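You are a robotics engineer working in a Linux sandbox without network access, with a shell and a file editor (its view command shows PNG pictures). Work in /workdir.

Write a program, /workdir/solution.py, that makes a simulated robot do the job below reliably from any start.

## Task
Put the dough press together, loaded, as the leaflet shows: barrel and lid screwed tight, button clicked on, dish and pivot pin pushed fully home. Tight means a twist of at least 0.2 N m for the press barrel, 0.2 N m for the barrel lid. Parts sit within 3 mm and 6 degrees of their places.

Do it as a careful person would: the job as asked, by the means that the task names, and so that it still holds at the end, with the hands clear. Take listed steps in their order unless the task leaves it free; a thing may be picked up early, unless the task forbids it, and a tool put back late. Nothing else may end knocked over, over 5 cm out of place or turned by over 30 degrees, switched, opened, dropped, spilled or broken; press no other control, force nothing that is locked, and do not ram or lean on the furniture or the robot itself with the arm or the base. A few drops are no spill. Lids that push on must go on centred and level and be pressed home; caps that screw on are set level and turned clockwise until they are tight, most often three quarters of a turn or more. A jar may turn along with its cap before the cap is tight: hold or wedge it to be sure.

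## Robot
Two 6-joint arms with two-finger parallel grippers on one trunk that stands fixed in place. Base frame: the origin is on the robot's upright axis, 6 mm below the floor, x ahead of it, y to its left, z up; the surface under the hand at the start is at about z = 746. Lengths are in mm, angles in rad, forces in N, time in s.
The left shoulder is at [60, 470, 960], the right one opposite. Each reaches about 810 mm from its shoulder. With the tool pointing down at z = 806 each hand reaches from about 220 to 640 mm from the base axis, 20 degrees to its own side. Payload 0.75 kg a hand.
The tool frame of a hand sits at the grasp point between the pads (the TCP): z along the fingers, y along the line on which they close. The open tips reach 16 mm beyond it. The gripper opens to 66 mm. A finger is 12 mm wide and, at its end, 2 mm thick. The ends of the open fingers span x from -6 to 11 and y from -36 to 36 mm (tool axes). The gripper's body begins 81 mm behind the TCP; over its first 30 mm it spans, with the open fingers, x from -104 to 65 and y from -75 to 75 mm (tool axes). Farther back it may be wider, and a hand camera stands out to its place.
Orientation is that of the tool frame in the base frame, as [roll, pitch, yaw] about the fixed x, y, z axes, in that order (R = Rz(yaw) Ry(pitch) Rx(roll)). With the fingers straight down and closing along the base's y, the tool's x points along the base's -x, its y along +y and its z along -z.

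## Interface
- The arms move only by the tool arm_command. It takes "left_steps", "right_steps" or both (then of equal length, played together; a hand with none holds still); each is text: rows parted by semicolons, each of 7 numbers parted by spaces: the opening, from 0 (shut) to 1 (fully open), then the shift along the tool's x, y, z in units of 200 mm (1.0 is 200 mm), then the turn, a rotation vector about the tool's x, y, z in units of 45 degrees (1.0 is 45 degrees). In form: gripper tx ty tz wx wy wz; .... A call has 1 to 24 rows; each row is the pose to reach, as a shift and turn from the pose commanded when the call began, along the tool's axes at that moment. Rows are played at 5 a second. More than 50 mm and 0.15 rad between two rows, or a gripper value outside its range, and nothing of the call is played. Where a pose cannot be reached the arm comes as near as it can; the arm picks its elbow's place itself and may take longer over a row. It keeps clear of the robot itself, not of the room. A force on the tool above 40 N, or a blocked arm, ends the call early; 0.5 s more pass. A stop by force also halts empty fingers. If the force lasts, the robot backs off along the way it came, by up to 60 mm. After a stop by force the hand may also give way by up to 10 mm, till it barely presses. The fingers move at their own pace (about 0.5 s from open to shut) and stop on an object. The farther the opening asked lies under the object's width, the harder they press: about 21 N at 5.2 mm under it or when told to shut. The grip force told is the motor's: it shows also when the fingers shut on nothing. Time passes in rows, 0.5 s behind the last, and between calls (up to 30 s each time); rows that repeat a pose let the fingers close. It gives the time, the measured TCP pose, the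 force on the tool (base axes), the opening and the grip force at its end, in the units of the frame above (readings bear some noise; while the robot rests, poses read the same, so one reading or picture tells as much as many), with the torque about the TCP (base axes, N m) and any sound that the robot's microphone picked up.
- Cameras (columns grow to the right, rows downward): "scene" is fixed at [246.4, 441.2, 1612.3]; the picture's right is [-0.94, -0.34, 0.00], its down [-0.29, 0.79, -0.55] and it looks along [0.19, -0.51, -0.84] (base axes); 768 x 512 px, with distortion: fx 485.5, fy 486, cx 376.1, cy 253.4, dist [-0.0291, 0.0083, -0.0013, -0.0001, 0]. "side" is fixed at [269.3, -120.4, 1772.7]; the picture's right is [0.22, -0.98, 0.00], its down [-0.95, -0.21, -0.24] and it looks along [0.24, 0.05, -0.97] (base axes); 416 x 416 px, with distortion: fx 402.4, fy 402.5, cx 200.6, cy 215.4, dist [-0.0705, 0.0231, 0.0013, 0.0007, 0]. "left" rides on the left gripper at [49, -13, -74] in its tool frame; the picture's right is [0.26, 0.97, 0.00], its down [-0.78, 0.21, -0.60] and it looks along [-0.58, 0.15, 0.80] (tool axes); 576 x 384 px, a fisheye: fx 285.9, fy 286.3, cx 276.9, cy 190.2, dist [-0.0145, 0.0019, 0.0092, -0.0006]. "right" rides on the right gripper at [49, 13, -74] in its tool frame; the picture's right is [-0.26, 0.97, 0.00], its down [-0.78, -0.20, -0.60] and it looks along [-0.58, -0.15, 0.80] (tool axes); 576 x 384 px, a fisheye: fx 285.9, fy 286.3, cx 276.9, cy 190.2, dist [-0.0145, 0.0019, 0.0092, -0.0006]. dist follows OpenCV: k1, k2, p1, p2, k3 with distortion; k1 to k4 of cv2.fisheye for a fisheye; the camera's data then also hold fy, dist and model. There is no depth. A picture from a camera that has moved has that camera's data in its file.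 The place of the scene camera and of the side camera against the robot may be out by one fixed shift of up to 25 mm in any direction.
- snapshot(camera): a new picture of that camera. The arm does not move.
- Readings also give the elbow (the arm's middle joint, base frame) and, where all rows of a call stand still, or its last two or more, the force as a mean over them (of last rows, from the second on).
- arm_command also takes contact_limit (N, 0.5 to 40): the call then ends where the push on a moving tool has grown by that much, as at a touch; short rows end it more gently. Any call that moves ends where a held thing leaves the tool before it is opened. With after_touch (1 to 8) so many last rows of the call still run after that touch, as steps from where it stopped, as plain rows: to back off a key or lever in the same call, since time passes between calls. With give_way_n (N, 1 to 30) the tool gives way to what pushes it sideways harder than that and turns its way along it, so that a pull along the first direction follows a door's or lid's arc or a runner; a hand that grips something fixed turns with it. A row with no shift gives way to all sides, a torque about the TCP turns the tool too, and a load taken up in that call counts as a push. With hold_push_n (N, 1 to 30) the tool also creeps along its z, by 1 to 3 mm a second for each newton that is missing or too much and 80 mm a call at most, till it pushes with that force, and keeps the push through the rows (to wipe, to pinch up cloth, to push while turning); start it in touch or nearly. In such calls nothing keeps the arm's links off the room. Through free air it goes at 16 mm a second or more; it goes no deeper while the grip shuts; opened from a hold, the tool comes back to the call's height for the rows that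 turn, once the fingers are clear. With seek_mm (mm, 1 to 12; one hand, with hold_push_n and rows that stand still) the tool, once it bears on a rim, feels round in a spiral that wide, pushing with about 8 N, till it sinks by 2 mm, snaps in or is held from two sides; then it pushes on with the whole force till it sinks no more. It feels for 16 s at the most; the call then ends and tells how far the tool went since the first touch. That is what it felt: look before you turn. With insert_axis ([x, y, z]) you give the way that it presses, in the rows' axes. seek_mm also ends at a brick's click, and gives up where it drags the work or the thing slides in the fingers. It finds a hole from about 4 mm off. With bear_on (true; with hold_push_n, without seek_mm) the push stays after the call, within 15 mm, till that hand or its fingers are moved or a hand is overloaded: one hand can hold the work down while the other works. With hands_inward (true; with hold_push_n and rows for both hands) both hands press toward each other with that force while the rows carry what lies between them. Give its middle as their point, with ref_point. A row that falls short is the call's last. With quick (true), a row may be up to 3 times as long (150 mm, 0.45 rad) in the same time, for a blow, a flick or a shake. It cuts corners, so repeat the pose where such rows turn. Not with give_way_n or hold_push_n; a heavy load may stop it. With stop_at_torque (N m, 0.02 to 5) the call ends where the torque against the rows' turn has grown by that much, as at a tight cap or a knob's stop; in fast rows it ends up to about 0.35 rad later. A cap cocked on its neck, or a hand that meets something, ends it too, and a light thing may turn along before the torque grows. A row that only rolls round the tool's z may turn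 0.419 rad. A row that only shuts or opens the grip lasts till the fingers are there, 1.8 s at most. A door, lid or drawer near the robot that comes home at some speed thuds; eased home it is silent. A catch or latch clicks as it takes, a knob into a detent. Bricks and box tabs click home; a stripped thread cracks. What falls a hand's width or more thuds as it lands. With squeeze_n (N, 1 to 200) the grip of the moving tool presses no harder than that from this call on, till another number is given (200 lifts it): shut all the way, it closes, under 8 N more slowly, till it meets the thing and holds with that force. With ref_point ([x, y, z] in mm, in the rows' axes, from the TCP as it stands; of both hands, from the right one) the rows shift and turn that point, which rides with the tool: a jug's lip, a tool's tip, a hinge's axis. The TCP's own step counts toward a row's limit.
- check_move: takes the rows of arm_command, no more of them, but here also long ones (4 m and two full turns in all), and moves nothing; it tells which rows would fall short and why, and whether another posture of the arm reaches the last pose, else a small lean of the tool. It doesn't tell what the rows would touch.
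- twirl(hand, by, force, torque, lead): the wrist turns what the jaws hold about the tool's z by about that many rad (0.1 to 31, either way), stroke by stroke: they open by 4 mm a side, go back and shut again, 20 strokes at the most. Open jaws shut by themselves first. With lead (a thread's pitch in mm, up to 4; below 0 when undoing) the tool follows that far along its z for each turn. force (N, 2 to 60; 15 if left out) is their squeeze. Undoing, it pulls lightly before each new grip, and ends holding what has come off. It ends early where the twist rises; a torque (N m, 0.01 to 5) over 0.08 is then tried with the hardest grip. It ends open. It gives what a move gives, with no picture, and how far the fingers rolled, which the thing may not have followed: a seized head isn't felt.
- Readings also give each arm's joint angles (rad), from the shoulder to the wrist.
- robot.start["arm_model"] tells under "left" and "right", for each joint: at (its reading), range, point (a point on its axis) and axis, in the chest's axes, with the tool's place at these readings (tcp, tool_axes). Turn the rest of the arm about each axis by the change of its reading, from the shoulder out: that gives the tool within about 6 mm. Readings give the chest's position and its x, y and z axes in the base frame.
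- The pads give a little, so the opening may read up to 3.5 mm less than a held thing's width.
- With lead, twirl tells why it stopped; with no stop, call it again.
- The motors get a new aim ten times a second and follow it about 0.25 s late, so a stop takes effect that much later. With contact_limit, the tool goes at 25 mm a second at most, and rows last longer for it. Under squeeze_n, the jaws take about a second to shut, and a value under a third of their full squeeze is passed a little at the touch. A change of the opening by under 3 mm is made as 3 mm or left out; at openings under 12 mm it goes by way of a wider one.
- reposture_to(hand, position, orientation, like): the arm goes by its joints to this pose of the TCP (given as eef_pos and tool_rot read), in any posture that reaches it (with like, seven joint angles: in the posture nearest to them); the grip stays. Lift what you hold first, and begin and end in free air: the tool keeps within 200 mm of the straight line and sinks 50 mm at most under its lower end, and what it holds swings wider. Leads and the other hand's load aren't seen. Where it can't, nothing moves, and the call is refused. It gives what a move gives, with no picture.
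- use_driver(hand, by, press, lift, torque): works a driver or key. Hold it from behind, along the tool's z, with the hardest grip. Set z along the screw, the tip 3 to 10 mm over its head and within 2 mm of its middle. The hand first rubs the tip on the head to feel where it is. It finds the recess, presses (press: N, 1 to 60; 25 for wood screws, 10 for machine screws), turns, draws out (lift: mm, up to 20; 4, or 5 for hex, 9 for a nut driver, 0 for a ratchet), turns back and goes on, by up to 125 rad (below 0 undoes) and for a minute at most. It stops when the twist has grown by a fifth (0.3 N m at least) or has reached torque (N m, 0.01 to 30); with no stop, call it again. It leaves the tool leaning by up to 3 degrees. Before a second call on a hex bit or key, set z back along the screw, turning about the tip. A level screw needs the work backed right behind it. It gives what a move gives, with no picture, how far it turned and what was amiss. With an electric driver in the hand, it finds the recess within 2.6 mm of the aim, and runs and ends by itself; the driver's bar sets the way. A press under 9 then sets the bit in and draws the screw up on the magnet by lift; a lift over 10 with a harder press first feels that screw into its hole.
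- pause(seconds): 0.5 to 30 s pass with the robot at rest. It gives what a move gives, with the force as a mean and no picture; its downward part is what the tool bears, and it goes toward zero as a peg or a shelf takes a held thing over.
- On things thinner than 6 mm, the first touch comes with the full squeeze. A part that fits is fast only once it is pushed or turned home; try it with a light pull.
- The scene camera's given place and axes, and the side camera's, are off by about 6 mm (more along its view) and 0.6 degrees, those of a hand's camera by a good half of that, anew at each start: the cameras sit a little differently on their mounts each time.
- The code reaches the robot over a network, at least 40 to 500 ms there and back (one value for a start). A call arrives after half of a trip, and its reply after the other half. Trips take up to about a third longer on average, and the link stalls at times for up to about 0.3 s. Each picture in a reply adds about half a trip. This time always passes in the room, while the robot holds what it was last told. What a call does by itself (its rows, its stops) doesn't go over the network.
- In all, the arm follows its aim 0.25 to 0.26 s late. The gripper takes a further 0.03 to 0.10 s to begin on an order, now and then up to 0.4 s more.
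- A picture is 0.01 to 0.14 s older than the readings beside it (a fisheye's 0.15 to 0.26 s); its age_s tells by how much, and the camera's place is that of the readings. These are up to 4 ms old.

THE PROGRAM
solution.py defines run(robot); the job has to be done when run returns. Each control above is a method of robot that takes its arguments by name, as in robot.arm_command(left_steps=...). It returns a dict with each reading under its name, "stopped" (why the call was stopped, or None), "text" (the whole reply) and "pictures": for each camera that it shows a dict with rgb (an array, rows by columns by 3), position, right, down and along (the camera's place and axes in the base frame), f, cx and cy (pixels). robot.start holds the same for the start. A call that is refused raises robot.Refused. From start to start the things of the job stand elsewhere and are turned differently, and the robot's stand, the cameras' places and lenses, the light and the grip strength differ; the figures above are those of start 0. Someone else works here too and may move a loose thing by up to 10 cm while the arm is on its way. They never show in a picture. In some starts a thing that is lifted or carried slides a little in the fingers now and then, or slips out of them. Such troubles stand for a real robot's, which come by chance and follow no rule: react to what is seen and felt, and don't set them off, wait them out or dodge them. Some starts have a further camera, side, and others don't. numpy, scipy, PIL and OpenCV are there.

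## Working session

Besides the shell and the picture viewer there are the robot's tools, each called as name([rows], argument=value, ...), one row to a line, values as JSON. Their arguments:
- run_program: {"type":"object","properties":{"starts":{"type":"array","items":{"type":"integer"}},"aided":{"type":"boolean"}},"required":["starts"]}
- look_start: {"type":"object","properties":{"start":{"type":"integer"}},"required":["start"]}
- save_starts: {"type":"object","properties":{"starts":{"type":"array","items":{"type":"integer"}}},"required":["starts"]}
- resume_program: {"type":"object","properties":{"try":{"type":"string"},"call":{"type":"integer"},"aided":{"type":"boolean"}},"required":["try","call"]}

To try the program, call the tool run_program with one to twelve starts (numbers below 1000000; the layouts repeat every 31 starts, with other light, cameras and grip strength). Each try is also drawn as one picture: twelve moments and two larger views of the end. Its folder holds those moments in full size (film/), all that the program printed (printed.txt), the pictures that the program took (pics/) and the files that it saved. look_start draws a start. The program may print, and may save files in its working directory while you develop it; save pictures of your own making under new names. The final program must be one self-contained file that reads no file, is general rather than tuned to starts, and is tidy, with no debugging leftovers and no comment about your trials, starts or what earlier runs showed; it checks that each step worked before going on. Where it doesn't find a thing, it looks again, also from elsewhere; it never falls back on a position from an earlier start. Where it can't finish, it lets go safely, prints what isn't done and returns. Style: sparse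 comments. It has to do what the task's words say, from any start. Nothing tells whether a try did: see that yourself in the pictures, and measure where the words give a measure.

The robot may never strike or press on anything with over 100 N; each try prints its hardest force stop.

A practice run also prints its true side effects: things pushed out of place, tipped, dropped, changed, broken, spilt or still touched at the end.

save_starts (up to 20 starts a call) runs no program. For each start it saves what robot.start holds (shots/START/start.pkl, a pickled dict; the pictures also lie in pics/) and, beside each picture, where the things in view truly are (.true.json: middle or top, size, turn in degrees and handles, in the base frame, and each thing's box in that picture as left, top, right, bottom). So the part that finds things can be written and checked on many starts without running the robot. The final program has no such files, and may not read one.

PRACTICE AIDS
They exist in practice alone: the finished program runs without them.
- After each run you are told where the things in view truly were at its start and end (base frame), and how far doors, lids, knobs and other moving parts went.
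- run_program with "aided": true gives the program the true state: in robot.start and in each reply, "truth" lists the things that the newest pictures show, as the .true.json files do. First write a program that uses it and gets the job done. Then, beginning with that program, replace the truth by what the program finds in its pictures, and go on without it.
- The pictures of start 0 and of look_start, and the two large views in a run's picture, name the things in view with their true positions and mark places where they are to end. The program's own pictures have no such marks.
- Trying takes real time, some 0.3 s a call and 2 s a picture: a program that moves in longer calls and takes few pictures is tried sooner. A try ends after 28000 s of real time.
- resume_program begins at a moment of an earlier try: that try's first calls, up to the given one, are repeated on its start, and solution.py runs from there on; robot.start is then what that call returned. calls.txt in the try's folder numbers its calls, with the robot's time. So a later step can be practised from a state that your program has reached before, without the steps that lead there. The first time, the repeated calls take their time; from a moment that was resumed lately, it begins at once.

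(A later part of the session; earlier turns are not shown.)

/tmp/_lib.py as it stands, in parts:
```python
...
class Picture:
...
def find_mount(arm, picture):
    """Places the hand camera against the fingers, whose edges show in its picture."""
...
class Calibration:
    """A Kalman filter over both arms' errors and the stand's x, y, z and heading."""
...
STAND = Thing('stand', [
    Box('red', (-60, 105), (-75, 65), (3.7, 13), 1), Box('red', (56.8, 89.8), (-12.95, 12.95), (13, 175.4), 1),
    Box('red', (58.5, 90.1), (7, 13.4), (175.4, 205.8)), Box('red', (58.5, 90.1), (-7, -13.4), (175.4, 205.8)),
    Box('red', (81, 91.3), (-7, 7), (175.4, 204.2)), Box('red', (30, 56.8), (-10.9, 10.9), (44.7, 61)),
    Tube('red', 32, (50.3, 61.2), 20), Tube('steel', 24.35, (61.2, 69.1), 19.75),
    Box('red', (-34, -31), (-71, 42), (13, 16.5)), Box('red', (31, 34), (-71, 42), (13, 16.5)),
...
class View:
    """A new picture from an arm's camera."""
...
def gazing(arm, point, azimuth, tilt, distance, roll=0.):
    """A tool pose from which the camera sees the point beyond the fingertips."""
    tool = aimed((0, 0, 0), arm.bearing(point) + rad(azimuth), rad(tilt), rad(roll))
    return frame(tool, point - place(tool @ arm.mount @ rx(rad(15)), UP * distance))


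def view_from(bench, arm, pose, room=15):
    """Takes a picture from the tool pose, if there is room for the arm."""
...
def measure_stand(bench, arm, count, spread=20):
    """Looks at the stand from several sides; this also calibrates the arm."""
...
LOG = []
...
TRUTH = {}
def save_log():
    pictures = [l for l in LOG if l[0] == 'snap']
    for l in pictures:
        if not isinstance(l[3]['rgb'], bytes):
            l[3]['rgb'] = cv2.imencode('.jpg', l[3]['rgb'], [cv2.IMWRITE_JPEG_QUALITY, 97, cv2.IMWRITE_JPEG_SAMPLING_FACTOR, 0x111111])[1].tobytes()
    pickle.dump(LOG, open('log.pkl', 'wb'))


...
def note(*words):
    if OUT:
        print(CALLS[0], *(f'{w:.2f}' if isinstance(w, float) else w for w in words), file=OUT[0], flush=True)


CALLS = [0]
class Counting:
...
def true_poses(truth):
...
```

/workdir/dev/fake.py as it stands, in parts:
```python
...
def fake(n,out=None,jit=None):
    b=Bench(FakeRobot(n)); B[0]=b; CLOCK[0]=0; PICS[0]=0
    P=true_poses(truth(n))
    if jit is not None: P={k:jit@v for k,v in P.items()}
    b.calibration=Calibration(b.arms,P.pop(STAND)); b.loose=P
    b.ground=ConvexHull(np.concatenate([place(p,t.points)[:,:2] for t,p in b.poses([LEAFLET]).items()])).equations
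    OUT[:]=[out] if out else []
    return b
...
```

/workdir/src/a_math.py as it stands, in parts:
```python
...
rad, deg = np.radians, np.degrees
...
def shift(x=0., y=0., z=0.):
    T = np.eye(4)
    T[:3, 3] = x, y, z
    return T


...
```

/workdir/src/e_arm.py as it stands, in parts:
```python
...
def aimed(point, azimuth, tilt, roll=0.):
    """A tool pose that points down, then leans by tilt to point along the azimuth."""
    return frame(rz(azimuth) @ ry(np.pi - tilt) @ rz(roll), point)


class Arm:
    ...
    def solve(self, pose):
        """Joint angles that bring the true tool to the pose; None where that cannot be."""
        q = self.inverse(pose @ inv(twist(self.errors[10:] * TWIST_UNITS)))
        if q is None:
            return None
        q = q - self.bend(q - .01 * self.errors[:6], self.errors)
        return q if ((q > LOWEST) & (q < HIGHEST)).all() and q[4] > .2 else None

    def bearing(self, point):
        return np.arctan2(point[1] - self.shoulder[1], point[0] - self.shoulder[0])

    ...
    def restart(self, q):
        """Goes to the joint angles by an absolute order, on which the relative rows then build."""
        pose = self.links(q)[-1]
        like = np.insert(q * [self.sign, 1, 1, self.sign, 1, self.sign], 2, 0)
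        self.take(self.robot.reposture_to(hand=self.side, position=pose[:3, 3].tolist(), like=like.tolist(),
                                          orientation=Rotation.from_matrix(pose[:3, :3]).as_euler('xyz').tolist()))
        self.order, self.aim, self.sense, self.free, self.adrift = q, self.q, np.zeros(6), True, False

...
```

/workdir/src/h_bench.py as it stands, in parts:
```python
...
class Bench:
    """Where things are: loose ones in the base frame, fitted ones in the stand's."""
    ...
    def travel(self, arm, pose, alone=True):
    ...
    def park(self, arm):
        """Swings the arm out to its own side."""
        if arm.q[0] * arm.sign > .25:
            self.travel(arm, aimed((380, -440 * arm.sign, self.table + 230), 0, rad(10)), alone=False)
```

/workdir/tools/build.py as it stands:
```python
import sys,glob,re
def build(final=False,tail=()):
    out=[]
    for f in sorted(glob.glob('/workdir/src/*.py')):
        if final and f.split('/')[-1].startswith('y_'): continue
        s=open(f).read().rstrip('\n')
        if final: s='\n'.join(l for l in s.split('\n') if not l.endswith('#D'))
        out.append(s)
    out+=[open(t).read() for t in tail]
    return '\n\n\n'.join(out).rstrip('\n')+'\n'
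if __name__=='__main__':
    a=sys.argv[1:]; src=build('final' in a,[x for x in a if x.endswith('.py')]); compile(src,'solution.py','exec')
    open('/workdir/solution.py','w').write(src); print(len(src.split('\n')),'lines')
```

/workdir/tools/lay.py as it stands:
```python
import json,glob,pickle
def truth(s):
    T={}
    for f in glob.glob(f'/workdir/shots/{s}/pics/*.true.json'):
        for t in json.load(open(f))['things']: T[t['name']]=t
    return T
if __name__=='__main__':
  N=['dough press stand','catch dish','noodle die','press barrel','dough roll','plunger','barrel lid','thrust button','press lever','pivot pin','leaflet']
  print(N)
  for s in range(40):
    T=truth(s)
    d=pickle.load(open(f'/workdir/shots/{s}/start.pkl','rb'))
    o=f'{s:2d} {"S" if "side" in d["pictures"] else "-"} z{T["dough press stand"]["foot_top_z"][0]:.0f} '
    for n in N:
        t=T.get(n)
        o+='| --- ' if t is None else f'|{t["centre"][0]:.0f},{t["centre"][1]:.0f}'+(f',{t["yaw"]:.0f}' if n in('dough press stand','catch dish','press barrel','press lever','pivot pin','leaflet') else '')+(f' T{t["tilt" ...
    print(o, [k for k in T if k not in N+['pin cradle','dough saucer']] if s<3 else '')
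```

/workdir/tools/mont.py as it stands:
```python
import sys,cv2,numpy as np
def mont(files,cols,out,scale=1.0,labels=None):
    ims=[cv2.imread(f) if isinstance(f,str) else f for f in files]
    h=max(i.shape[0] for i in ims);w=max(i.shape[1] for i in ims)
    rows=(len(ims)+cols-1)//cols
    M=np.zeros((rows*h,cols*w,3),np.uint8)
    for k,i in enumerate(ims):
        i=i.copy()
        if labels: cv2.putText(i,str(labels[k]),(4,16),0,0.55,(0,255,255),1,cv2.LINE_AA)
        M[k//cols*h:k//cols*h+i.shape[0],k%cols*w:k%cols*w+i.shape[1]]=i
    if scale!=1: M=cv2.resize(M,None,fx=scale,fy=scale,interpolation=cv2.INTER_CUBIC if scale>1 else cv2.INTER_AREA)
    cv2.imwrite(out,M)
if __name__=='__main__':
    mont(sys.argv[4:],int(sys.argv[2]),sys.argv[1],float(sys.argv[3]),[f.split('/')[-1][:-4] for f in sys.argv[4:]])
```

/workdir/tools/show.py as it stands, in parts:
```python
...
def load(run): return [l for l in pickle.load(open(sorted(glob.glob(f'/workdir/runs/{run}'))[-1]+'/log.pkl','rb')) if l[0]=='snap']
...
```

View /workdir/start0/pics/000_scene.png

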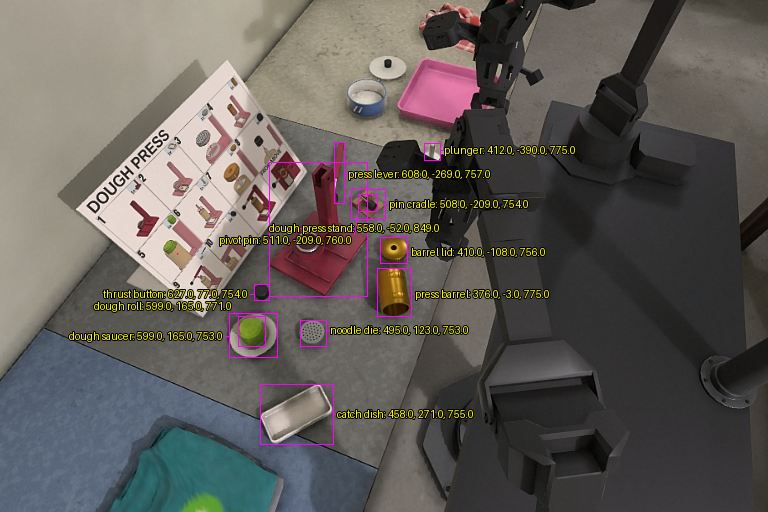

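```bash
cd /workdir && cat tools/L.py && cat > /tmp/a.py <<'E'
import sys; sys.path.insert(0,'/workdir/dev')
from fake import *
b=fake(0); b.loose={}
b.calibration.state[32:34]=2000,0
for a in b.arms[:1]:
  for x,tilt,d in ((290,-8,330),(290,0,330),(560,5,340),(560,15,340),(560,22,360)):
    for y in (0,170,340):
        p=np.array([x,-a.sign*y,b.table]); 
        for az in (0,-deg(a.bearing(p))):
            T=gazing(a,p,az,tilt,d); print(x,y,tilt,round(az),T[:3,3]-[0,0,b.table],a.solve(T))
import pickle
for n in range(31):
    s=pickle.load(open(f'/workdir/shots/{n}/start.pkl','rb')); print(n,s['left_eef_pos'],s['right_eef_pos'],np.round(s['pictures']['scene']['position']),round(s['pictures']['scene']['f']))
E
python3 /tmp/a.py
```

```text
import os; os.environ['OMP_NUM_THREADS']=os.environ['OPENBLAS_NUM_THREADS']='1'
import sys,pickle,glob,json,time; sys.path[:0]=['/workdir/tools']
import build as _b
_s=_b.build(); open('/tmp/_lib.py','w').write(_s); exec(compile(_s,'/tmp/_lib.py','exec'),globals())
from mont import mont
from lay import truth
np.set_printoptions(precision=2,suppress=True,linewidth=170)
def snaps(run): return [l for l in pickle.load(open(glob.glob(f'/workdir/runs/{run}*')[0]+'/log.pkl','rb')) if l[0]=='snap']
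def rpose(r,h): return frame(Rotation.from_euler('xyz',r[h+'_tool_rot']).as_matrix(),r[h+'_eef_pos'])
def draw(pic,fits,sc=3,box=None,size=None,flip=True):
    fits=fits if isinstance(fits,list) else [fits]
    U=np.concatenate([(f.outline if hasattr(f,'outline') else f).pixels for f in fits]+[np.zeros((0,2))])
    if box is None: box=(*np.maximum(U.min(0)-10,0),*np.minimum(U.max(0)+10,pic.size)) if len(U) else (0,0,*pic.size)
    if size: sc=size/max(box[2]-box[0],box[3]-box[1])
    im=cv2.resize((255*(pic.data['rgb'][:,:,::-1]/255.)**.7).astype(np.uint8),None,fx=sc,fy=sc,interpolation=cv2.INTER_CUBIC)
    for f in fits:
        o=f.outline if hasattr(f,'outline') else f
        for j,(u,kd) in enumerate(zip(o.pixels,o.kind)):
            good=hasattr(f,'miss') and len(f.miss)==len(o.pixels) and abs(f.miss[j])<1.2 and f.trust[j]>.08
            cv2.circle(im,tuple(int(v) for v in (u+.5)*sc*16-8),16,((0,255,0) if kd!='crease' else (255,255,0)) if good else (255,0,255),-1,cv2.LINE_AA,4)
    b=(np.array(box)*sc).astype(int); im=im[b[1]:b[3],b[0]:b[2]]
    return (im[::-1,::-1] if flip else im).copy()
def bundle(make,par,views,free,rounds=6,R=3,sig=.8,spread=(10,10,10,5,5,5),step=3.1,quiet=False):
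    """views: dict(p=Picture,T=pose in cam,T0=prior,b=blockers,kw=extra args of make,g=group id sharing a pose correction)"""
    Pr=np.diag(1/(np.array(spread,float)*[1,1,1,1.75,1.75,1.75])**2); m=len(free)
    for v in views: v.setdefault('T0',v['T'])
    for it in range(rounds):
        H=np.eye(m)*.5; g=np.zeros(m); G={}; tot=[]
        for i,v in enumerate(views):
            kw=v.get('kw',{}); p,T=v['p'],v['T']; sh=make(par,**kw); S=Outline(p,sh,T,v.get('b',()),step)
            if len(S.points)<5: continue
            pos,w=S.candidates(p,R); eye=inv(T)[:3,3]
            f=lambda T,P:((p.project(place(T,P))-S.pixels)*S.normal).sum(1)
            A=np.array([(f(T@twist(d*TWIST_UNITS*1e-3),S.points)-f(T@twist(-d*TWIST_UNITS*1e-3),S.points))/2e-3 for d in np.eye(6)]).T; B=[]
            for k in free:
                P2=np.concatenate([e[0] for s in make({**par,k:par[k]+1e-4},**kw) for e in s.edges(eye,step)])
                B.append(f(T,P2[S.keep])/1e-4 if len(P2)==len(S.keep) else np.zeros(len(A)))
            B=np.array(B).T; B[np.abs(B)>60]=0
            q=w/(1+(pos/sig)**2)**2; r=pos[np.arange(len(q)),q.argmax(1)]; q=q.max(1); tot.append(((abs(r)<1.2)&(q>.08)).mean()); q=q/sig**2
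            e=G.setdefault(v.get('g',i),dict(aa=Pr.copy(),ab=0,ar=-Pr@(untwist(inv(v['T0'])@T)/TWIST_UNITS),v=[]))
            e['aa']+=A.T@(A*q[:,None]); e['ab']+=A.T@(B*q[:,None]); e['ar']+=A.T@(q*r); e['v'].append(v)
            H+=B.T@(B*q[:,None]); g+=B.T@(q*r)
        for e in G.values(): e['i']=inv(e['aa']); H-=e['ab'].T@e['i']@e['ab']; g-=e['ab'].T@e['i']@e['ar']
        d=np.linalg.solve(H,g)
        for k,x in zip(free,d): par[k]+=x
        for e in G.values():
            for v in e['v']: v['T']=v['T']@twist(e['i']@(e['ar']-e['ab']@d)*TWIST_UNITS)
    if not quiet: print('inl %.2f'%np.mean(tot),' '.join(f'{k}={par[k]:.2f}({s:.2f})' for k,s in zip(free,np.sqrt(np.diag(inv(H))))))
def log(run): return pickle.load(open(glob.glob(f'/workdir/runs/{run}')[0]+'/log.pkl','rb'))
class FakeRobot:
    def __init__(s,n): s.start=pickle.load(open(f'/workdir/shots/{n}/start.pkl','rb'))
290 0 -8 0 [256.83  24.98 239.83] [-1.15  0.58  0.97 -0.01  1.73 -0.04]
290 0 -8 64 [252.98 -18.81 239.83] [-1.15  0.7   0.77 -0.13  1.73 -1.16]
290 170 -8 0 [252.55 187.93 239.83] [-0.97  0.06  1.75 -0.01  1.47 -0.05]
290 170 -8 53 [252.98 151.19 239.83] [-0.97  0.12  1.67 -0.12  1.43 -0.94]
290 340 -8 0 [248.52 341.84 239.83] [-0.59 -0.31  2.15 -0.01  1.44 -0.07]
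290 340 -8 29 [252.98 321.19 239.83] [-0.59 -0.27  2.12 -0.08  1.41 -0.58]
290 0 0 0 [242.32  54.64 232.34] [-1.16  0.34  1.38  0.    1.42 -0.04]
290 0 0 64 [219.96 -18.81 232.34] [-1.25  0.58  0.99  0.    1.57 -1.25]
290 170 0 0 [232.46 214.14 232.34] [-0.98 -0.13  1.99  0.    1.28 -0.06]
290 170 0 53 [219.96 151.19 232.34] [-1.11  0.03  1.81  0.    1.3  -1.11]
290 340 0 0 [219.77 358.09 232.34] [-0.61 -0.52  2.33  0.    1.33 -0.1 ]
290 340 0 29 [219.96 321.19 232.34] [-0.75 -0.43  2.27  0.    1.3  -0.75]
560 0 5 0 [477.71  50.25 234.31] None
560 0 5 43 [465.62 -19.75 234.31] None
560 170 5 0 [468.91 201.63 234.31] [-0.58  0.41  1.27  0.    1.37 -0.04]
560 170 5 31 [465.62 150.25 234.31] [-0.69  0.53  1.07  0.06  1.47 -0.69]
560 340 5 0 [463.69 344.64 234.31] [-0.3   0.18  1.61  0.    1.26 -0.05]
560 340 5 15 [465.62 320.25 234.31] [-0.37  0.22  1.56  0.03  1.28 -0.38]
560 0 15 0 [449.11  77.14 214.36] [-0.79  0.53  1.16  0.01  1.19 -0.04]
560 0 15 43 [426.37 -19.75 214.36] None
560 170 15 0 [435.25 221.82 214.36] [-0.59  0.18  1.7   0.02  1.   -0.06]
560 170 15 31 [426.37 150.25 214.36] [-0.79  0.34  1.46  0.2   1.16 -0.86]
560 340 15 0 [425.7  354.52 214.36] [-0.31 -0.02  1.96  0.02  0.94 -0.07]
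560 340 15 15 [426.37 320.25 214.36] [-0.44  0.03  1.9   0.13  0.98 -0.51]
560 0 22 0 [419.63 102.28 211.04] [-0.8   0.32  1.53  0.02  0.91 -0.06]
560 0 22 43 [387.67 -21.62 211.04] [-1.1   0.78  0.76  0.34  1.43 -1.11]
560 170 22 0 [401.1  240.12 211.04] [-0.6   0.    1.97  0.03  0.79 -0.08]
560 170 22 31 [387.67 148.38 211.04] [-0.9   0.23  1.67  0.35  1.03 -1.06]
560 340 22 0 [387.77 362.44 211.04] [-0.33 -0.21  2.2   0.04  0.76 -0.11]
560 340 22 15 [387.67 318.38 211.04] [-0.54 -0.13  2.12  0.26  0.83 -0.69]
0 [289.0, 25.8, 1043.8] [295.0, -195.8, 1100.1] [ 246.  441. 1612.] 486
1 [330.8, 127.7, 1006.8] [334.9, -113.5, 1019.8] [ 180. -924. 1530.] 672
2 [343.2, 87.1, 996.1] [346.8, -234.2, 1073.7] [ 269.  574. 1557.] 613
3 [420.2, 293.3, 1036.5] [346.6, -72.3, 1027.2] [-102. -280. 1472.] 672
4 [325.9, 139.0, 1007.0] [332.2, -120.8, 981.2] [ 193.  789. 1368.] 615
5 [351.3, 227.5, 1076.2] [340.6, -97.6, 1031.8] [-123. -314. 1546.] 643
6 [286.8, 44.8, 1056.5] [307.2, -176.9, 1089.7] [ 624.  555. 1513.] 614
7 [330.7, 127.6, 1055.3] [330.1, -128.8, 1042.4] [ 178.  699. 1447.] 544
8 [336.9, 109.6, 1049.9] [326.9, -135.6, 996.4] [ -26. -558. 1924.] 672
9 [269.5, 108.2, 1083.1] [275.9, -90.0, 1073.4] [ 337.  725. 1489.] 559
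10 [340.7, 98.1, 997.7] [345.2, -235.7, 1048.3] [ 720.  453. 1606.] 524
11 [353.5, 12.5, 985.0] [372.7, -360.4, 1051.7] [ 707.  476. 1528.] 563
12 [414.8, 267.4, 1031.1] [339.9, -99.0, 1030.5] [-108. -193. 1627.] 672
13 [283.2, 64.5, 1052.9] [328.8, -259.2, 1066.5] [ 358.  717. 1390.] 672
14 [353.6, 15.8, 992.4] [346.2, -234.8, 1025.2] [ 728. -582. 1442.] 549
15 [426.0, 270.2, 1013.7] [344.4, -79.8, 991.0] [ 118. -984. 1581.] 672
16 [334.3, 117.0, 981.7] [336.5, -109.1, 1003.9] [ 683. -560. 1348.] 545
17 [261.1, 126.0, 1095.6] [271.8, -101.8, 1060.4] [ 740. -362. 1659.] 495
18 [331.3, 123.5, 984.3] [325.0, -141.0, 1027.4] [ 260. -654. 1371.] 632
19 [331.7, 123.2, 984.2] [367.0, -200.5, 1009.7] [  55. -369. 1589.] 500
20 [330.6, 125.4, 988.7] [260.0, -128.7, 1083.4] [ 221. -478. 1488.] 564
21 [352.0, 226.4, 1033.3] [344.2, -82.3, 1011.7] [ 150.  859. 1366.] 594
22 [303.6, 183.0, 1089.8] [395.4, -470.9, 1035.8] [ -87. -529. 1555.] 591
23 [344.4, 81.6, 998.9] [372.5, -189.9, 1022.2] [ 716.  384. 1594.] 561
24 [370.1, 196.0, 1013.5] [333.7, -119.7, 1031.1] [ 694. -581. 1481.] 514
25 [346.9, 70.9, 992.5] [304.4, -181.5, 1085.2] [ 148. 1753. 2025.] 672
26 [285.7, 50.1, 1074.1] [399.3, -287.0, 1022.0] [ 495.  551. 1642.] 518
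27 [343.8, 84.5, 1033.0] [411.3, -296.4, 1066.6] [ 307. -797. 1362.] 549
28 [368.1, 288.0, 1046.7] [289.0, -26.0, 1047.9] [ 125.  716. 1508.] 602
29 [321.2, 150.0, 1058.9] [395.1, -469.8, 1035.8] [ 112.  916. 1648.] 672
30 [315.6, 161.2, 1038.2] [311.9, -167.6, 1060.0] [ 150. -672. 1398.] 614
```

```bash
cd /workdir && cat > dev/t_survey.py <<'E'
def run(robot):
    robot = Counting(robot); bench = Bench(robot)
    try:
        for a in bench.arms:
            note('mount', find_mount(a, Picture(robot.start['pictures'][a.side])))
        for a in bench.arms[::-1]:
            a.restart(a.solve(aimed((340, -a.sign * 440, 1060), 0, 0)))
        bench.calibration = Calibration(bench.arms, shift(2000, 0, 746))
        for a in bench.arms:
            for p in ((330, -a.sign * 300, 1040), (300, -a.sign * 150, 1040)):
                bench.travel(a, aimed(p, a.sign * rad(35), rad(5))); View(bench, a)
        bench.park(bench.right)
        r = robot.snapshot(camera='scene'); LOG.append(('snap', 'scene', CALLS[0], dict(r['pictures']['scene']), 0, 0, 0, 0, [], dict(TRUTH)))
        P = true_poses(TRUTH); bench.calibration = Calibration(bench.arms, P.pop(STAND))
        for a in bench.arms[::-1]:
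            note('views', measure_stand(bench, a, 5))
            for x, y, tilt in ((560, 0, 15), (290, 0, -8), (290, 170, -8), (560, 170, 8), (560, 340, 8), (290, 340, -8)):
                p = np.array([x, -a.sign * y, bench.table])
                view_from(bench, a, gazing(a, p, -deg(a.bearing(p)) * y / 340, tilt, 350))
        LOG.append(('cal', bench.calibration.state, bench.calibration.covariance))
    except Exception as e:
        import traceback; note(traceback.format_exc()); print('FAILED', repr(e))
    save_log()
E
python3 tools/build.py dev/t_survey.py
```

```text
1532 lines
```

run_program(starts=[0,1,2,3,4,5,6,7,8,9,10,11], aided=true)

```text
start 0: the program ran to its end; ended at 91 s after 57 calls; force stops 0; side effects: none; picture: runs/024_start0/film.png
truly, at the start (base frame, mm): dough press stand middle [558.0, -52.0, 849.0], turned -101.0 degrees; catch dish middle [458.0, 271.0, 755.0], turned -40.0 degrees; noodle die middle [495.0, 123.0, 753.0], turned 66.0 degrees; dough roll middle [599.0, 165.0, 771.0], turned -88.0 degrees; plunger middle [412.0, -390.0, 775.0], turned 133.0 degrees; press lever middle [608.0, -269.0, 757.0], turned -75.0 degrees; pivot pin middle [511.0, -209.0, 760.0], turned -115.0 degrees; press barrel middle [376.0, -3.0, 775.0], turned 116.0 degrees; barrel lid middle [410.0, -108.0, 756.0], turned 169.0 degrees; thrust button middle [627.0, 77.0, 754.0], turned 144.0 degrees; pin cradle middle [508.0, -209.0, 754.0], turned -114.0 degrees; dough saucer middle [599.0, 165.0, 753.0], turned -88.0 degrees
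truly, at the end (base frame, mm): dough press stand middle [558.0, -52.0, 849.0], turned -101.0 degrees; catch dish middle [458.0, 271.0, 755.0], turned -40.0 degrees; noodle die middle [495.0, 123.0, 753.0], turned 66.0 degrees; dough roll middle [599.0, 165.0, 771.0], turned -88.0 degrees; plunger middle [412.0, -390.0, 775.0], turned 133.0 degrees; press lever middle [608.0, -269.0, 757.0], turned -75.0 degrees; pivot pin middle [511.0, -209.0, 760.0], turned -115.0 degrees; press barrel middle [376.0, -3.0, 775.0], turned 116.0 degrees; barrel lid middle [410.0, -108.0, 756.0], turned 169.0 degrees; thrust button middle [627.0, 77.0, 754.0], turned 144.0 degrees; pink tray middle [430.0, -621.0, 761.0], turned -91.0 degrees; pin cradle middle [508.0, -209.0, 754.0], turned -114.0 degrees; blue tiffin tin middle [630.0, -530.0, 767.0], turned -1.0 degrees; folded teal t-shirt middle [549.0, 467.0, 776.0]; folded grey t-shirt middle [543.0, 461.0, 756.0]; tiffin lid middle [627.0, -690.0, 760.0], turned -91.0 degrees

start 1: the program ran to its end; ended at 124 s after 59 calls; force stops 0; side effects: none; picture: runs/024_start1/film.png
truly, at the start (base frame, mm): dough press stand middle [454.0, 145.0, 837.0], turned -36.0 degrees; catch dish middle [336.0, 417.0, 743.0], turned 70.0 degrees; noodle die middle [281.0, 46.0, 741.0], turned 34.0 degrees; dough roll middle [475.0, 403.0, 759.0], turned -81.0 degrees; plunger middle [328.0, -47.0, 763.0], turned -103.0 degrees; press lever middle [507.0, -109.0, 745.0], turned -78.0 degrees; pivot pin middle [433.0, -94.0, 748.0], turned -84.0 degrees; press barrel middle [238.0, 292.0, 763.0], turned -14.0 degrees; barrel lid middle [265.0, -144.0, 744.0], turned -89.0 degrees; thrust button middle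 [606.0, -121.0, 742.0], turned 138.0 degrees; pin cradle middle [431.0, -95.0, 742.0], turned -83.0 degrees; dough saucer middle [475.0, 403.0, 741.0], turned -81.0 degrees; blue tiffin tin middle [542.0, -358.0, 755.0], turned 6.0 degrees; leaflet middle [726.0, 107.0, 867.0], turned -83.0 degrees
truly, at the end (base frame, mm): dough press stand middle [454.0, 145.0, 837.0], turned -36.0 degrees; catch dish middle [336.0, 417.0, 743.0], turned 70.0 degrees; noodle die middle [281.0, 46.0, 741.0], turned 34.0 degrees; dough roll middle [475.0, 403.0, 759.0], turned -81.0 degrees; plunger middle [328.0, -47.0, 763.0], turned -103.0 degrees; press lever middle [507.0, -109.0, 745.0], turned -78.0 degrees; pivot pin middle [433.0, -94.0, 748.0], turned -84.0 degrees; press barrel middle [238.0, 292.0, 763.0], turned -14.0 degrees; barrel lid middle [265.0, -144.0, 744.0], turned -89.0 degrees; thrust button middle [606.0, -121.0, 742.0], turned 138.0 degrees; pink tray middle [355.0, -474.0, 749.0], turned -84.0 degrees; blue tiffin tin middle [542.0, -358.0, 755.0], turned 6.0 degrees; tiffin lid middle [559.0, -518.0, 748.0], turned -84.0 degrees; dough saucer middle [475.0, 403.0, 741.0], turned -81.0 degrees; folded teal t-shirt middle [338.0, 621.0, 764.0]; folded grey t-shirt middle [334.0, 614.0, 744.0]

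start 2: the program ran to its end; ended at 91 s after 55 calls; force stops 0; side effects: none; picture: runs/024_start2/film.png
truly, at the start (base frame, mm): dough press stand middle [506.0, 50.0, 850.0], turned -79.0 degrees; catch dish middle [509.0, 222.0, 756.0], turned -85.0 degrees; noodle die middle [361.0, 18.0, 755.0], turned -51.0 degrees; dough roll middle [627.0, 330.0, 772.0], turned -107.0 degrees; plunger middle [425.0, -95.0, 776.0], turned -1.0 degrees; press lever middle [646.0, -95.0, 759.0], turned -97.0 degrees; pivot pin middle [559.0, -219.0, 761.0], turned -120.0 degrees; press barrel middle [668.0, 106.0, 776.0], turned 60.0 degrees; barrel lid middle [357.0, -194.0, 757.0], turned 122.0 degrees; thrust button middle [361.0, 188.0, 756.0], turned 142.0 degrees; pin cradle middle [556.0, -219.0, 755.0], turned -119.0 degrees; pink tray middle [422.0, -498.0, 762.0], turned -93.0 degrees
truly, at the end (base frame, mm): dough press stand middle [506.0, 50.0, 850.0], turned -79.0 degrees; catch dish middle [509.0, 222.0, 756.0], turned -85.0 degrees; noodle die middle [361.0, 18.0, 755.0], turned -51.0 degrees; dough roll middle [627.0, 330.0, 772.0], turned -107.0 degrees; plunger middle [425.0, -95.0, 776.0], turned -1.0 degrees; press lever middle [646.0, -95.0, 759.0], turned -97.0 degrees; pivot pin middle [559.0, -219.0, 761.0], turned -120.0 degrees; press barrel middle [668.0, 106.0, 776.0], turned 60.0 degrees; barrel lid middle [357.0, -194.0, 757.0], turned 122.0 degrees; thrust button middle [361.0, 188.0, 756.0], turned 142.0 degrees; pink tray middle [422.0, -498.0, 762.0], turned -93.0 degrees; blue tiffin tin middle [625.0, -413.0, 768.0], turned -3.0 degrees; tiffin lid middle [617.0, -572.0, 761.0], turned -93.0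 degrees; pin cradle middle [556.0, -219.0, 755.0], turned -119.0 degrees

start 3: the program ran to its end; ended at 110 s after 61 calls; force stops 0; side effects: none; picture: runs/024_start3/film.png
truly, at the start (base frame, mm): dough press stand middle [478.0, 78.0, 851.0], turned -113.0 degrees; catch dish middle [317.0, 337.0, 757.0], turned -101.0 degrees; noodle die middle [448.0, 322.0, 756.0], turned 70.0 degrees; dough roll middle [470.0, 469.0, 773.0], turned -81.0 degrees; plunger middle [329.0, 77.0, 777.0], turned -89.0 degrees; press lever middle [635.0, -22.0, 760.0], turned -84.0 degrees; pivot pin middle [533.0, -102.0, 762.0], turned -75.0 degrees; press barrel middle [576.0, 358.0, 777.0], turned 70.0 degrees; barrel lid middle [411.0, -94.0, 758.0], turned 22.0 degrees; thrust button middle [340.0, -27.0, 757.0], turned 124.0 degrees; pin cradle middle [531.0, -103.0, 756.0], turned -74.0 degrees; dough saucer middle [470.0, 469.0, 755.0], turned -81.0 degrees; leaflet middle [785.0, 196.0, 881.0], turned -93.0 degrees; pink tray middle [458.0, -397.0, 763.0], turned -83.0 degrees
truly, at the end (base frame, mm): dough press stand middle [478.0, 78.0, 851.0], turned -113.0 degrees; catch dish middle [317.0, 337.0, 757.0], turned -101.0 degrees; noodle die middle [448.0, 322.0, 756.0], turned 70.0 degrees; dough roll middle [470.0, 469.0, 773.0], turned -81.0 degrees; plunger middle [329.0, 77.0, 777.0], turned -89.0 degrees; press lever middle [635.0, -22.0, 760.0], turned -84.0 degrees; pivot pin middle [533.0, -102.0, 762.0], turned -75.0 degrees; press barrel middle [576.0, 358.0, 777.0], turned 70.0 degrees; barrel lid middle [411.0, -94.0, 758.0], turned 22.0 degrees; thrust button middle [340.0, -27.0, 757.0], turned 124.0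 degrees; pink tray middle [458.0, -397.0, 763.0], turned -83.0 degrees; tiffin lid middle [662.0, -438.0, 762.0], turned -83.0 degrees; dough saucer middle [470.0, 469.0, 755.0], turned -81.0 degrees; blue tiffin tin middle [643.0, -280.0, 769.0], turned 7.0 degrees; pin cradle middle [531.0, -103.0, 756.0], turned -74.0 degrees

start 4: the program ran to its end; ended at 110 s after 59 calls; force stops 0; side effects: none; picture: runs/024_start4/film.png
truly, at the start (base frame, mm): dough press stand middle [474.0, 119.0, 835.0], turned -156.0 degrees; catch dish middle [423.0, 331.0, 740.0], turned 158.0 degrees; noodle die middle [318.0, 210.0, 739.0], turned 140.0 degrees; dough roll middle [557.0, 281.0, 757.0], turned -96.0 degrees; plunger middle [332.0, -106.0, 760.0], turned 17.0 degrees; press lever middle [610.0, -126.0, 743.0], turned -89.0 degrees; pivot pin middle [327.0, -196.0, 746.0], turned -101.0 degrees; press barrel middle [648.0, 35.0, 761.0], turned -93.0 degrees; barrel lid middle [464.0, -76.0, 741.0], turned 65.0 degrees; thrust button middle [377.0, -46.0, 740.0], turned 82.0 degrees; pin cradle middle [324.0, -197.0, 740.0], turned -100.0 degrees; dough saucer middle [557.0, 281.0, 738.0], turned -96.0 degrees
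truly, at the end (base frame, mm): dough press stand middle [474.0, 119.0, 835.0], turned -156.0 degrees; catch dish middle [423.0, 331.0, 740.0], turned 158.0 degrees; noodle die middle [318.0, 210.0, 739.0], turned 140.0 degrees; dough roll middle [557.0, 281.0, 757.0], turned -96.0 degrees; plunger middle [332.0, -106.0, 760.0], turned 17.0 degrees; press lever middle [610.0, -126.0, 743.0], turned -89.0 degrees; pivot pin middle [327.0, -196.0, 746.0], turned -101.0 degrees; press barrel middle [648.0, 35.0, 761.0], turned -93.0 degrees; barrel lid middle [464.0, -76.0, 741.0], turned 65.0 degrees; thrust button middle [377.0, -46.0, 740.0], turned 82.0 degrees; pink tray middle [339.0, -550.0, 747.0], turned -96.0 degrees; blue tiffin tin middle [547.0, -478.0, 753.0], turned -6.0 degrees; tiffin lid middle [529.0, -637.0, 746.0], turned -96.0 degrees; pin cradle middle [324.0, -197.0, 740.0], turned -100.0 degrees; dough saucer middle [557.0, 281.0, 738.0], turned -96.0 degrees; folded teal t-shirt middle [560.0, 522.0, 761.0]

start 5: the program ran to its end; ended at 81 s after 54 calls; force stops 0; side effects: none; picture: runs/024_start5/film.png
truly, at the start (base frame, mm): dough press stand middle [428.0, 53.0, 847.0], turned 84.0 degrees; catch dish middle [521.0, 240.0, 752.0], turned 94.0 degrees; noodle die middle [342.0, 374.0, 751.0], turned -101.0 degrees; dough roll middle [462.0, 365.0, 769.0], turned -96.0 degrees; plunger middle [297.0, 159.0, 772.0], turned -87.0 degrees; press lever middle [552.0, -161.0, 755.0], turned -99.0 degrees; pivot pin middle [456.0, -167.0, 758.0], turned -126.0 degrees; press barrel middle [378.0, 245.0, 772.0], turned -93.0 degrees; barrel lid middle [273.0, -168.0, 753.0], turned 11.0 degrees; thrust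 button middle [275.0, 43.0, 752.0], turned 93.0 degrees; pin cradle middle [454.0, -166.0, 752.0], turned -125.0 degrees; dough saucer middle [462.0, 365.0, 750.0], turned -96.0 degrees
truly, at the end (base frame, mm): dough press stand middle [428.0, 53.0, 847.0], turned 84.0 degrees; catch dish middle [521.0, 240.0, 752.0], turned 94.0 degrees; noodle die middle [342.0, 374.0, 751.0], turned -101.0 degrees; dough roll middle [462.0, 365.0, 769.0], turned -96.0 degrees; plunger middle [297.0, 159.0, 772.0], turned -87.0 degrees; press lever middle [552.0, -161.0, 755.0], turned -99.0 degrees; pivot pin middle [456.0, -167.0, 758.0], turned -126.0 degrees; press barrel middle [378.0, 245.0, 772.0], turned -93.0 degrees; barrel lid middle [273.0, -168.0, 753.0], turned 11.0 degrees; thrust button middle [275.0, 43.0, 752.0], turned 93.0 degrees; pink tray middle [308.0, -481.0, 759.0], turned -95.0 degrees; blue tiffin tin middle [514.0, -404.0, 765.0], turned -5.0 degrees; tiffin lid middle [500.0, -564.0, 758.0], turned -95.0 degrees; dough saucer middle [462.0, 365.0, 750.0], turned -96.0 degrees; pin cradle middle [454.0, -166.0, 752.0], turned -125.0 degrees; folded teal t-shirt middle [502.0, 596.0, 773.0]

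start 6: the program ran to its end; ended at 101 s after 59 calls; force stops 0; side effects: none; picture: runs/024_start6/film.png
truly, at the start (base frame, mm): dough press stand middle [546.0, 27.0, 844.0], turned -85.0 degrees; catch dish middle [291.0, 255.0, 749.0], turned 170.0 degrees; noodle die middle [402.0, 37.0, 748.0], turned -41.0 degrees; dough roll middle [423.0, 233.0, 766.0], turned -104.0 degrees; plunger middle [291.0, -33.0, 769.0], turned -118.0 degrees; press lever middle [516.0, -252.0, 752.0], turned -76.0 degrees; pivot pin middle [314.0, -253.0, 755.0], turned -89.0 degrees; press barrel middle [270.0, 64.0, 769.0], turned 158.0 degrees; barrel lid middle [398.0, -176.0, 750.0], turned -109.0 degrees; thrust button middle [289.0, -144.0, 749.0], turned 148.0 degrees; pin cradle middle [312.0, -254.0, 749.0], turned -88.0 degrees; dough saucer middle [423.0, 233.0, 747.0], turned -104.0 degrees
truly, at the end (base frame, mm): dough press stand middle [546.0, 27.0, 844.0], turned -85.0 degrees; catch dish middle [291.0, 255.0, 749.0], turned 170.0 degrees; noodle die middle [402.0, 37.0, 748.0], turned -41.0 degrees; dough roll middle [423.0, 233.0, 766.0], turned -104.0 degrees; plunger middle [291.0, -33.0, 769.0], turned -118.0 degrees; press lever middle [516.0, -252.0, 752.0], turned -76.0 degrees; pivot pin middle [314.0, -253.0, 755.0], turned -89.0 degrees; press barrel middle [270.0, 64.0, 769.0], turned 158.0 degrees; barrel lid middle [398.0, -176.0, 750.0], turned -109.0 degrees; thrust button middle [289.0, -144.0, 749.0], turned 148.0 degrees; blue tiffin tin middle [499.0, -521.0, 762.0], turned -3.0 degrees; pink tray middle [295.0, -604.0, 756.0], turned -93.0 degrees; pin cradle middle [312.0, -254.0, 749.0], turned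 -88.0 degrees; dough saucer middle [423.0, 233.0, 747.0], turned -104.0 degrees; tiffin lid middle [489.0, -681.0, 755.0], turned -93.0 degrees; folded teal t-shirt middle [459.0, 478.0, 770.0]

start 7: the program ran to its end; ended at 91 s after 57 calls; force stops 0; side effects: none; picture: runs/024_start7/film.png
truly, at the start (base frame, mm): dough press stand middle [534.0, 44.0, 840.0], turned -85.0 degrees; catch dish middle [593.0, 223.0, 745.0], turned 78.0 degrees; noodle die middle [433.0, 396.0, 744.0], turned 160.0 degrees; dough roll middle [538.0, 339.0, 762.0], turned -104.0 degrees; plunger middle [392.0, -204.0, 765.0], turned 142.0 degrees; press lever middle [665.0, -58.0, 748.0], turned -100.0 degrees; pivot pin middle [499.0, -113.0, 751.0], turned -122.0 degrees; press barrel middle [385.0, 115.0, 765.0], turned -130.0 degrees; barrel lid middle [376.0, -79.0, 746.0], turned -21.0 degrees; thrust button middle [667.0, 115.0, 745.0], turned -60.0 degrees; pin cradle middle [496.0, -112.0, 745.0], turned -121.0 degrees; dough saucer middle [538.0, 339.0, 743.0], turned -104.0 degrees
truly, at the end (base frame, mm): dough press stand middle [534.0, 44.0, 840.0], turned -85.0 degrees; catch dish middle [593.0, 223.0, 745.0], turned 78.0 degrees; noodle die middle [433.0, 396.0, 744.0], turned 160.0 degrees; dough roll middle [538.0, 339.0, 762.0], turned -104.0 degrees; plunger middle [392.0, -204.0, 765.0], turned 142.0 degrees; press lever middle [665.0, -58.0, 748.0], turned -100.0 degrees; pivot pin middle [499.0, -113.0, 751.0], turned -122.0 degrees; press barrel middle [385.0, 115.0, 765.0], turned -130.0 degrees; barrel lid middle [376.0, -79.0, 746.0], turned -21.0 degrees; thrust button middle [667.0, 115.0, 745.0], turned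 -60.0 degrees; pink tray middle [427.0, -505.0, 752.0], turned -92.0 degrees; blue tiffin tin middle [629.0, -417.0, 758.0], turned -2.0 degrees; tiffin lid middle [623.0, -577.0, 751.0], turned -92.0 degrees; dough saucer middle [538.0, 339.0, 743.0], turned -104.0 degrees; pin cradle middle [496.0, -112.0, 745.0], turned -121.0 degrees

start 8: the program ran to its end; ended at 88 s after 58 calls; force stops 0; side effects: none; picture: runs/024_start8/film.png
truly, at the start (base frame, mm): dough press stand middle [545.0, 44.0, 849.0], turned 153.0 degrees; catch dish middle [327.0, 312.0, 754.0], turned 1.0 degrees; noodle die middle [421.0, 277.0, 753.0], turned -79.0 degrees; dough roll middle [529.0, 256.0, 771.0], turned -91.0 degrees; plunger middle [340.0, -2.0, 774.0], turned 77.0 degrees; press lever middle [535.0, -233.0, 757.0], turned -93.0 degrees; pivot pin middle [465.0, -274.0, 760.0], turned -97.0 degrees; press barrel middle [358.0, 126.0, 775.0], turned 34.0 degrees; barrel lid middle [379.0, -239.0, 755.0], turned 7.0 degrees; thrust button middle [421.0, -116.0, 754.0], turned 70.0 degrees; pin cradle middle [463.0, -275.0, 754.0], turned -95.0 degrees; dough saucer middle [529.0, 256.0, 752.0], turned -91.0 degrees
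truly, at the end (base frame, mm): dough press stand middle [545.0, 44.0, 849.0], turned 153.0 degrees; catch dish middle [327.0, 312.0, 754.0], turned 1.0 degrees; noodle die middle [421.0, 277.0, 753.0], turned -79.0 degrees; dough roll middle [529.0, 256.0, 771.0], turned -91.0 degrees; plunger middle [340.0, -2.0, 774.0], turned 77.0 degrees; press lever middle [535.0, -233.0, 757.0], turned -93.0 degrees; pivot pin middle [465.0, -274.0, 760.0], turned -97.0 degrees; press barrel middle [358.0, 126.0, 775.0], turned 34.0 degrees; barrel lid middle [379.0, -239.0, 755.0], turned 7.0 degrees; thrust button middle [421.0, -116.0, 754.0], turned 70.0 degrees; pink tray middle [358.0, -576.0, 761.0], turned -96.0 degrees; blue tiffin tin middle [564.0, -501.0, 767.0], turned -6.0 degrees; pin cradle middle [463.0, -275.0, 754.0], turned -95.0 degrees; tiffin lid middle [549.0, -660.0, 760.0], turned -96.0 degrees; dough saucer middle [529.0, 256.0, 752.0], turned -91.0 degrees; folded teal t-shirt middle [564.0, 500.0, 775.0]

start 9: the program ran to its end; ended at 121 s after 62 calls; force stops 0; side effects: none; picture: runs/024_start9/film.png
truly, at the start (base frame, mm): dough press stand middle [381.0, 22.0, 851.0], turned 172.0 degrees; catch dish middle [409.0, 331.0, 757.0], turned -169.0 degrees; noodle die middle [599.0, 169.0, 755.0], turned 66.0 degrees; dough roll middle [591.0, 318.0, 773.0], turned -84.0 degrees; plunger middle [356.0, 188.0, 777.0], turned -16.0 degrees; press lever middle [595.0, -128.0, 759.0], turned -120.0 degrees; pivot pin middle [478.0, -204.0, 762.0], turned -111.0 degrees; press barrel middle [633.0, 43.0, 777.0], turned 106.0 degrees; barrel lid middle [328.0, -188.0, 758.0], turned -174.0 degrees; thrust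 button middle [439.0, 185.0, 756.0], turned -92.0 degrees; pin cradle middle [475.0, -204.0, 756.0], turned -110.0 degrees
truly, at the end (base frame, mm): dough press stand middle [381.0, 22.0, 851.0], turned 172.0 degrees; catch dish middle [409.0, 331.0, 757.0], turned -169.0 degrees; noodle die middle [599.0, 169.0, 755.0], turned 66.0 degrees; dough roll middle [591.0, 318.0, 773.0], turned -84.0 degrees; plunger middle [356.0, 188.0, 777.0], turned -16.0 degrees; press lever middle [595.0, -128.0, 759.0], turned -120.0 degrees; pivot pin middle [478.0, -204.0, 762.0], turned -111.0 degrees; press barrel middle [633.0, 43.0, 777.0], turned 106.0 degrees; barrel lid middle [328.0, -188.0, 758.0], turned -174.0 degrees; thrust button middle [439.0, 185.0, 756.0], turned -92.0 degrees; pink tray middle [408.0, -512.0, 763.0], turned -89.0 degrees; blue tiffin tin middle [604.0, -413.0, 769.0], turned 1.0 degrees; pin cradle middle [475.0, -204.0, 756.0], turned -110.0 degrees; tiffin lid middle [608.0, -573.0, 762.0], turned -89.0 degrees; folded teal t-shirt middle [484.0, 580.0, 778.0]; folded grey t-shirt middle [478.0, 574.0, 758.0]

start 10: the program ran to its end; ended at 80 s after 54 calls; force stops 0; side effects: none; picture: runs/024_start10/film.png
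truly, at the start (base frame, mm): dough press stand middle [464.0, 6.0, 851.0], turned -93.0 degrees; catch dish middle [316.0, 68.0, 757.0], turned -69.0 degrees; noodle die middle [386.0, 222.0, 756.0], turned -91.0 degrees; dough roll middle [584.0, 285.0, 773.0], turned -94.0 degrees; plunger middle [325.0, -126.0, 777.0], turned 132.0 degrees; press lever middle [581.0, -217.0, 760.0], turned -72.0 degrees; pivot pin middle [359.0, -238.0, 762.0], turned -62.0 degrees; press barrel middle [507.0, 166.0, 777.0], turned -61.0 degrees; barrel lid middle [473.0, -182.0, 758.0], turned -94.0 degrees; thrust button middle [587.0, 164.0, 757.0], turned -128.0 degrees; pin cradle middle [357.0, -241.0, 756.0], turned -61.0 degrees; dough saucer middle [584.0, 285.0, 755.0], turned -94.0 degrees; blue tiffin tin middle [542.0, -476.0, 769.0], turned -3.0 degrees; pink tray middle [339.0, -560.0, 763.0], turned -93.0 degrees; leaflet middle [762.0, 77.0, 881.0], turned -94.0 degrees
truly, at the end (base frame, mm): dough press stand middle [464.0, 6.0, 851.0], turned -93.0 degrees; catch dish middle [316.0, 68.0, 757.0], turned -69.0 degrees; noodle die middle [386.0, 222.0, 756.0], turned -91.0 degrees; dough roll middle [584.0, 285.0, 773.0], turned -94.0 degrees; plunger middle [325.0, -126.0, 777.0], turned 132.0 degrees; press lever middle [581.0, -217.0, 760.0], turned -72.0 degrees; pivot pin middle [359.0, -238.0, 762.0], turned -62.0 degrees; press barrel middle [507.0, 166.0, 777.0], turned -61.0 degrees; barrel lid middle [473.0, -182.0, 758.0], turned -94.0 degrees; thrust button middle [587.0, 164.0, 757.0], turned -128.0 degrees; pink tray middle [339.0, -560.0, 763.0], turned -93.0 degrees; blue tiffin tin middle [542.0, -476.0, 769.0], turned -3.0 degrees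; pin cradle middle [357.0, -241.0, 756.0], turned -61.0 degrees; tiffin lid middle [533.0, -636.0, 762.0], turned -93.0 degrees; folded teal t-shirt middle [499.0, 523.0, 778.0]; folded grey t-shirt middle [493.0, 517.0, 758.0]

start 11: the program ran to its end; ended at 102 s after 56 calls; force stops 0; side effects: none; picture: runs/024_start11/film.png
truly, at the start (base frame, mm): dough press stand middle [460.0, -56.0, 839.0], turned -92.0 degrees; catch dish middle [303.0, 89.0, 745.0], turned 145.0 degrees; noodle die middle [313.0, -71.0, 744.0], turned 74.0 degrees; dough roll middle [455.0, 232.0, 761.0], turned -100.0 degrees; plunger middle [453.0, 95.0, 765.0], turned -19.0 degrees; press lever middle [602.0, -183.0, 748.0], turned -96.0 degrees; pivot pin middle [423.0, -282.0, 750.0], turned -123.0 degrees; press barrel middle [576.0, 101.0, 765.0], turned 127.0 degrees; barrel lid middle [605.0, -357.0, 746.0], turned -80.0 degrees; thrust button middle [271.0, -285.0, 745.0], turned -155.0 degrees; pin cradle middle [420.0, -282.0, 744.0], turned -122.0 degrees; dough saucer middle [455.0, 232.0, 743.0], turned -100.0 degrees; pink tray middle [388.0, -603.0, 751.0], turned -88.0 degrees; blue tiffin tin middle [582.0, -500.0, 757.0], turned 2.0 degrees; leaflet middle [762.0, 47.0, 869.0], turned -94.0 degrees
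truly, at the end (base frame, mm): dough press stand middle [445.0, -124.0, 839.0], turned -92.0 degrees; catch dish middle [303.0, 89.0, 745.0], turned 145.0 degrees; noodle die middle [313.0, -71.0, 744.0], turned 74.0 degrees; dough roll middle [455.0, 232.0, 761.0], turned -100.0 degrees; plunger middle [453.0, 95.0, 765.0], turned -19.0 degrees; press lever middle [602.0, -183.0, 748.0], turned -96.0 degrees; pivot pin middle [423.0, -282.0, 750.0], turned -123.0 degrees; press barrel middle [576.0, 101.0, 765.0], turned 127.0 degrees; barrel lid middle [605.0, -357.0, 746.0], turned -80.0 degrees; thrust button middle [271.0, -285.0, 745.0], turned -155.0 degrees; pink tray middle [388.0, -603.0, 751.0], turned -88.0 degrees; pin cradle middle [420.0, -282.0, 744.0], turned -122.0 degrees; blue tiffin tin middle [582.0, -500.0, 757.0], turned 2.0 degrees; dough saucer middle [455.0, 232.0, 743.0], turned -100.0 degrees; folded teal t-shirt middle [446.0, 491.0, 766.0]; folded grey t-shirt middle [441.0, 484.0, 746.0]
```

```bash
cd /workdir
python3 tools/show.py 024_start3 024_start11; grep -h "calibration\|views" runs/024_start11/out.txt | cut -c1-200
```

```text
024_start3 4l0 6l0 9r0 11r0 13s0 15r1 17r1 19r1 21r1 24r1 26r0 28r0 30r0 32r0 34r0 36r0 39l1 41l1 43l1 45l1 48l1 51l0 53l0 55l0 57l0 59l0 61l0
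024_start11 4l0 6l0 9r0 11r0 13s0 15r1 17r1 19r1 21r1 24r1 27r0 29r0 31r0 33r0 35r0 37r0 40l1 42l1 44l1 46l0 48l0 50l0 52l0 54l0 56l0
15   calibration 2.52 [-0.31 -0.29 -0.36  6.9   2.29  1.27 -0.   -0.01 -0.19 -0.02  0.03 -0.01 -0.   -0.01 -0.06  0.01] [ 446.88  -92.74  738.19 -160.7 ]
17   calibration 0.99 [-0.45  0.08 -0.99  5.57  3.52  1.12 -0.   -0.04 -0.81 -0.03  0.22 -0.09 -0.19  0.02 -0.19  0.01] [ 443.7   -93.05  737.8  -159.23]
19   calibration 2.17 [-0.4  -0.06 -0.2   5.6   3.34  1.12 -0.04 -0.11 -0.48 -0.12  0.36 -0.03 -0.57 -0.03 -0.21  0.01] [ 441.92  -93.82  737.33 -159.07]
21   calibration 2.92 [-0.44 -0.14  0.08  5.75  3.09  1.15 -0.05 -0.08 -0.19  0.16  0.34  0.12 -0.53 -0.03 -0.49  0.01] [ 441.55  -94.38  736.54 -159.24]
24   calibration 12.22 [-0.49  0.74 -0.68  5.66  3.72  1.33 -0.08 -0.18 -0.08 -0.69  0.27  0.57 -1.06  0.14 -0.6   0.01] [ 443.72  -93.14  738.41 -159.45]
24 views 5
40   calibration 5.65 [ 0.19 -0.69  0.98 -1.05 -2.81 -5.85 -0.02  0.05  0.03 -0.03  0.39  0.23 -0.12  0.09 -0.08 -0.04] [ 452.7  -103.39  738.8  -161.92]
42   calibration 1.08 [ 0.09 -0.72  1.24 -0.9  -2.78 -6.49 -0.02  0.06  0.01 -0.03  0.71  0.4  -0.96  0.08 -0.01 -0.04] [ 451.26 -101.73  738.26 -161.47]
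44   calibration 3.62 [ 0.03 -0.71  1.76 -0.95 -2.96 -6.49 -0.04  0.02 -0.02  0.    0.43  0.59 -0.94  0.17 -0.07 -0.04] [ 450.63 -101.9   738.78 -161.37]
44 views 3
```

```bash
cd /workdir && RAW=1 SC=.8 COLS=4 python3 tools/show.py 024_start3:4,6,9,11,26,28,30,32,34,36,51,53,55,57,59,61
```

```text
(no output)
```

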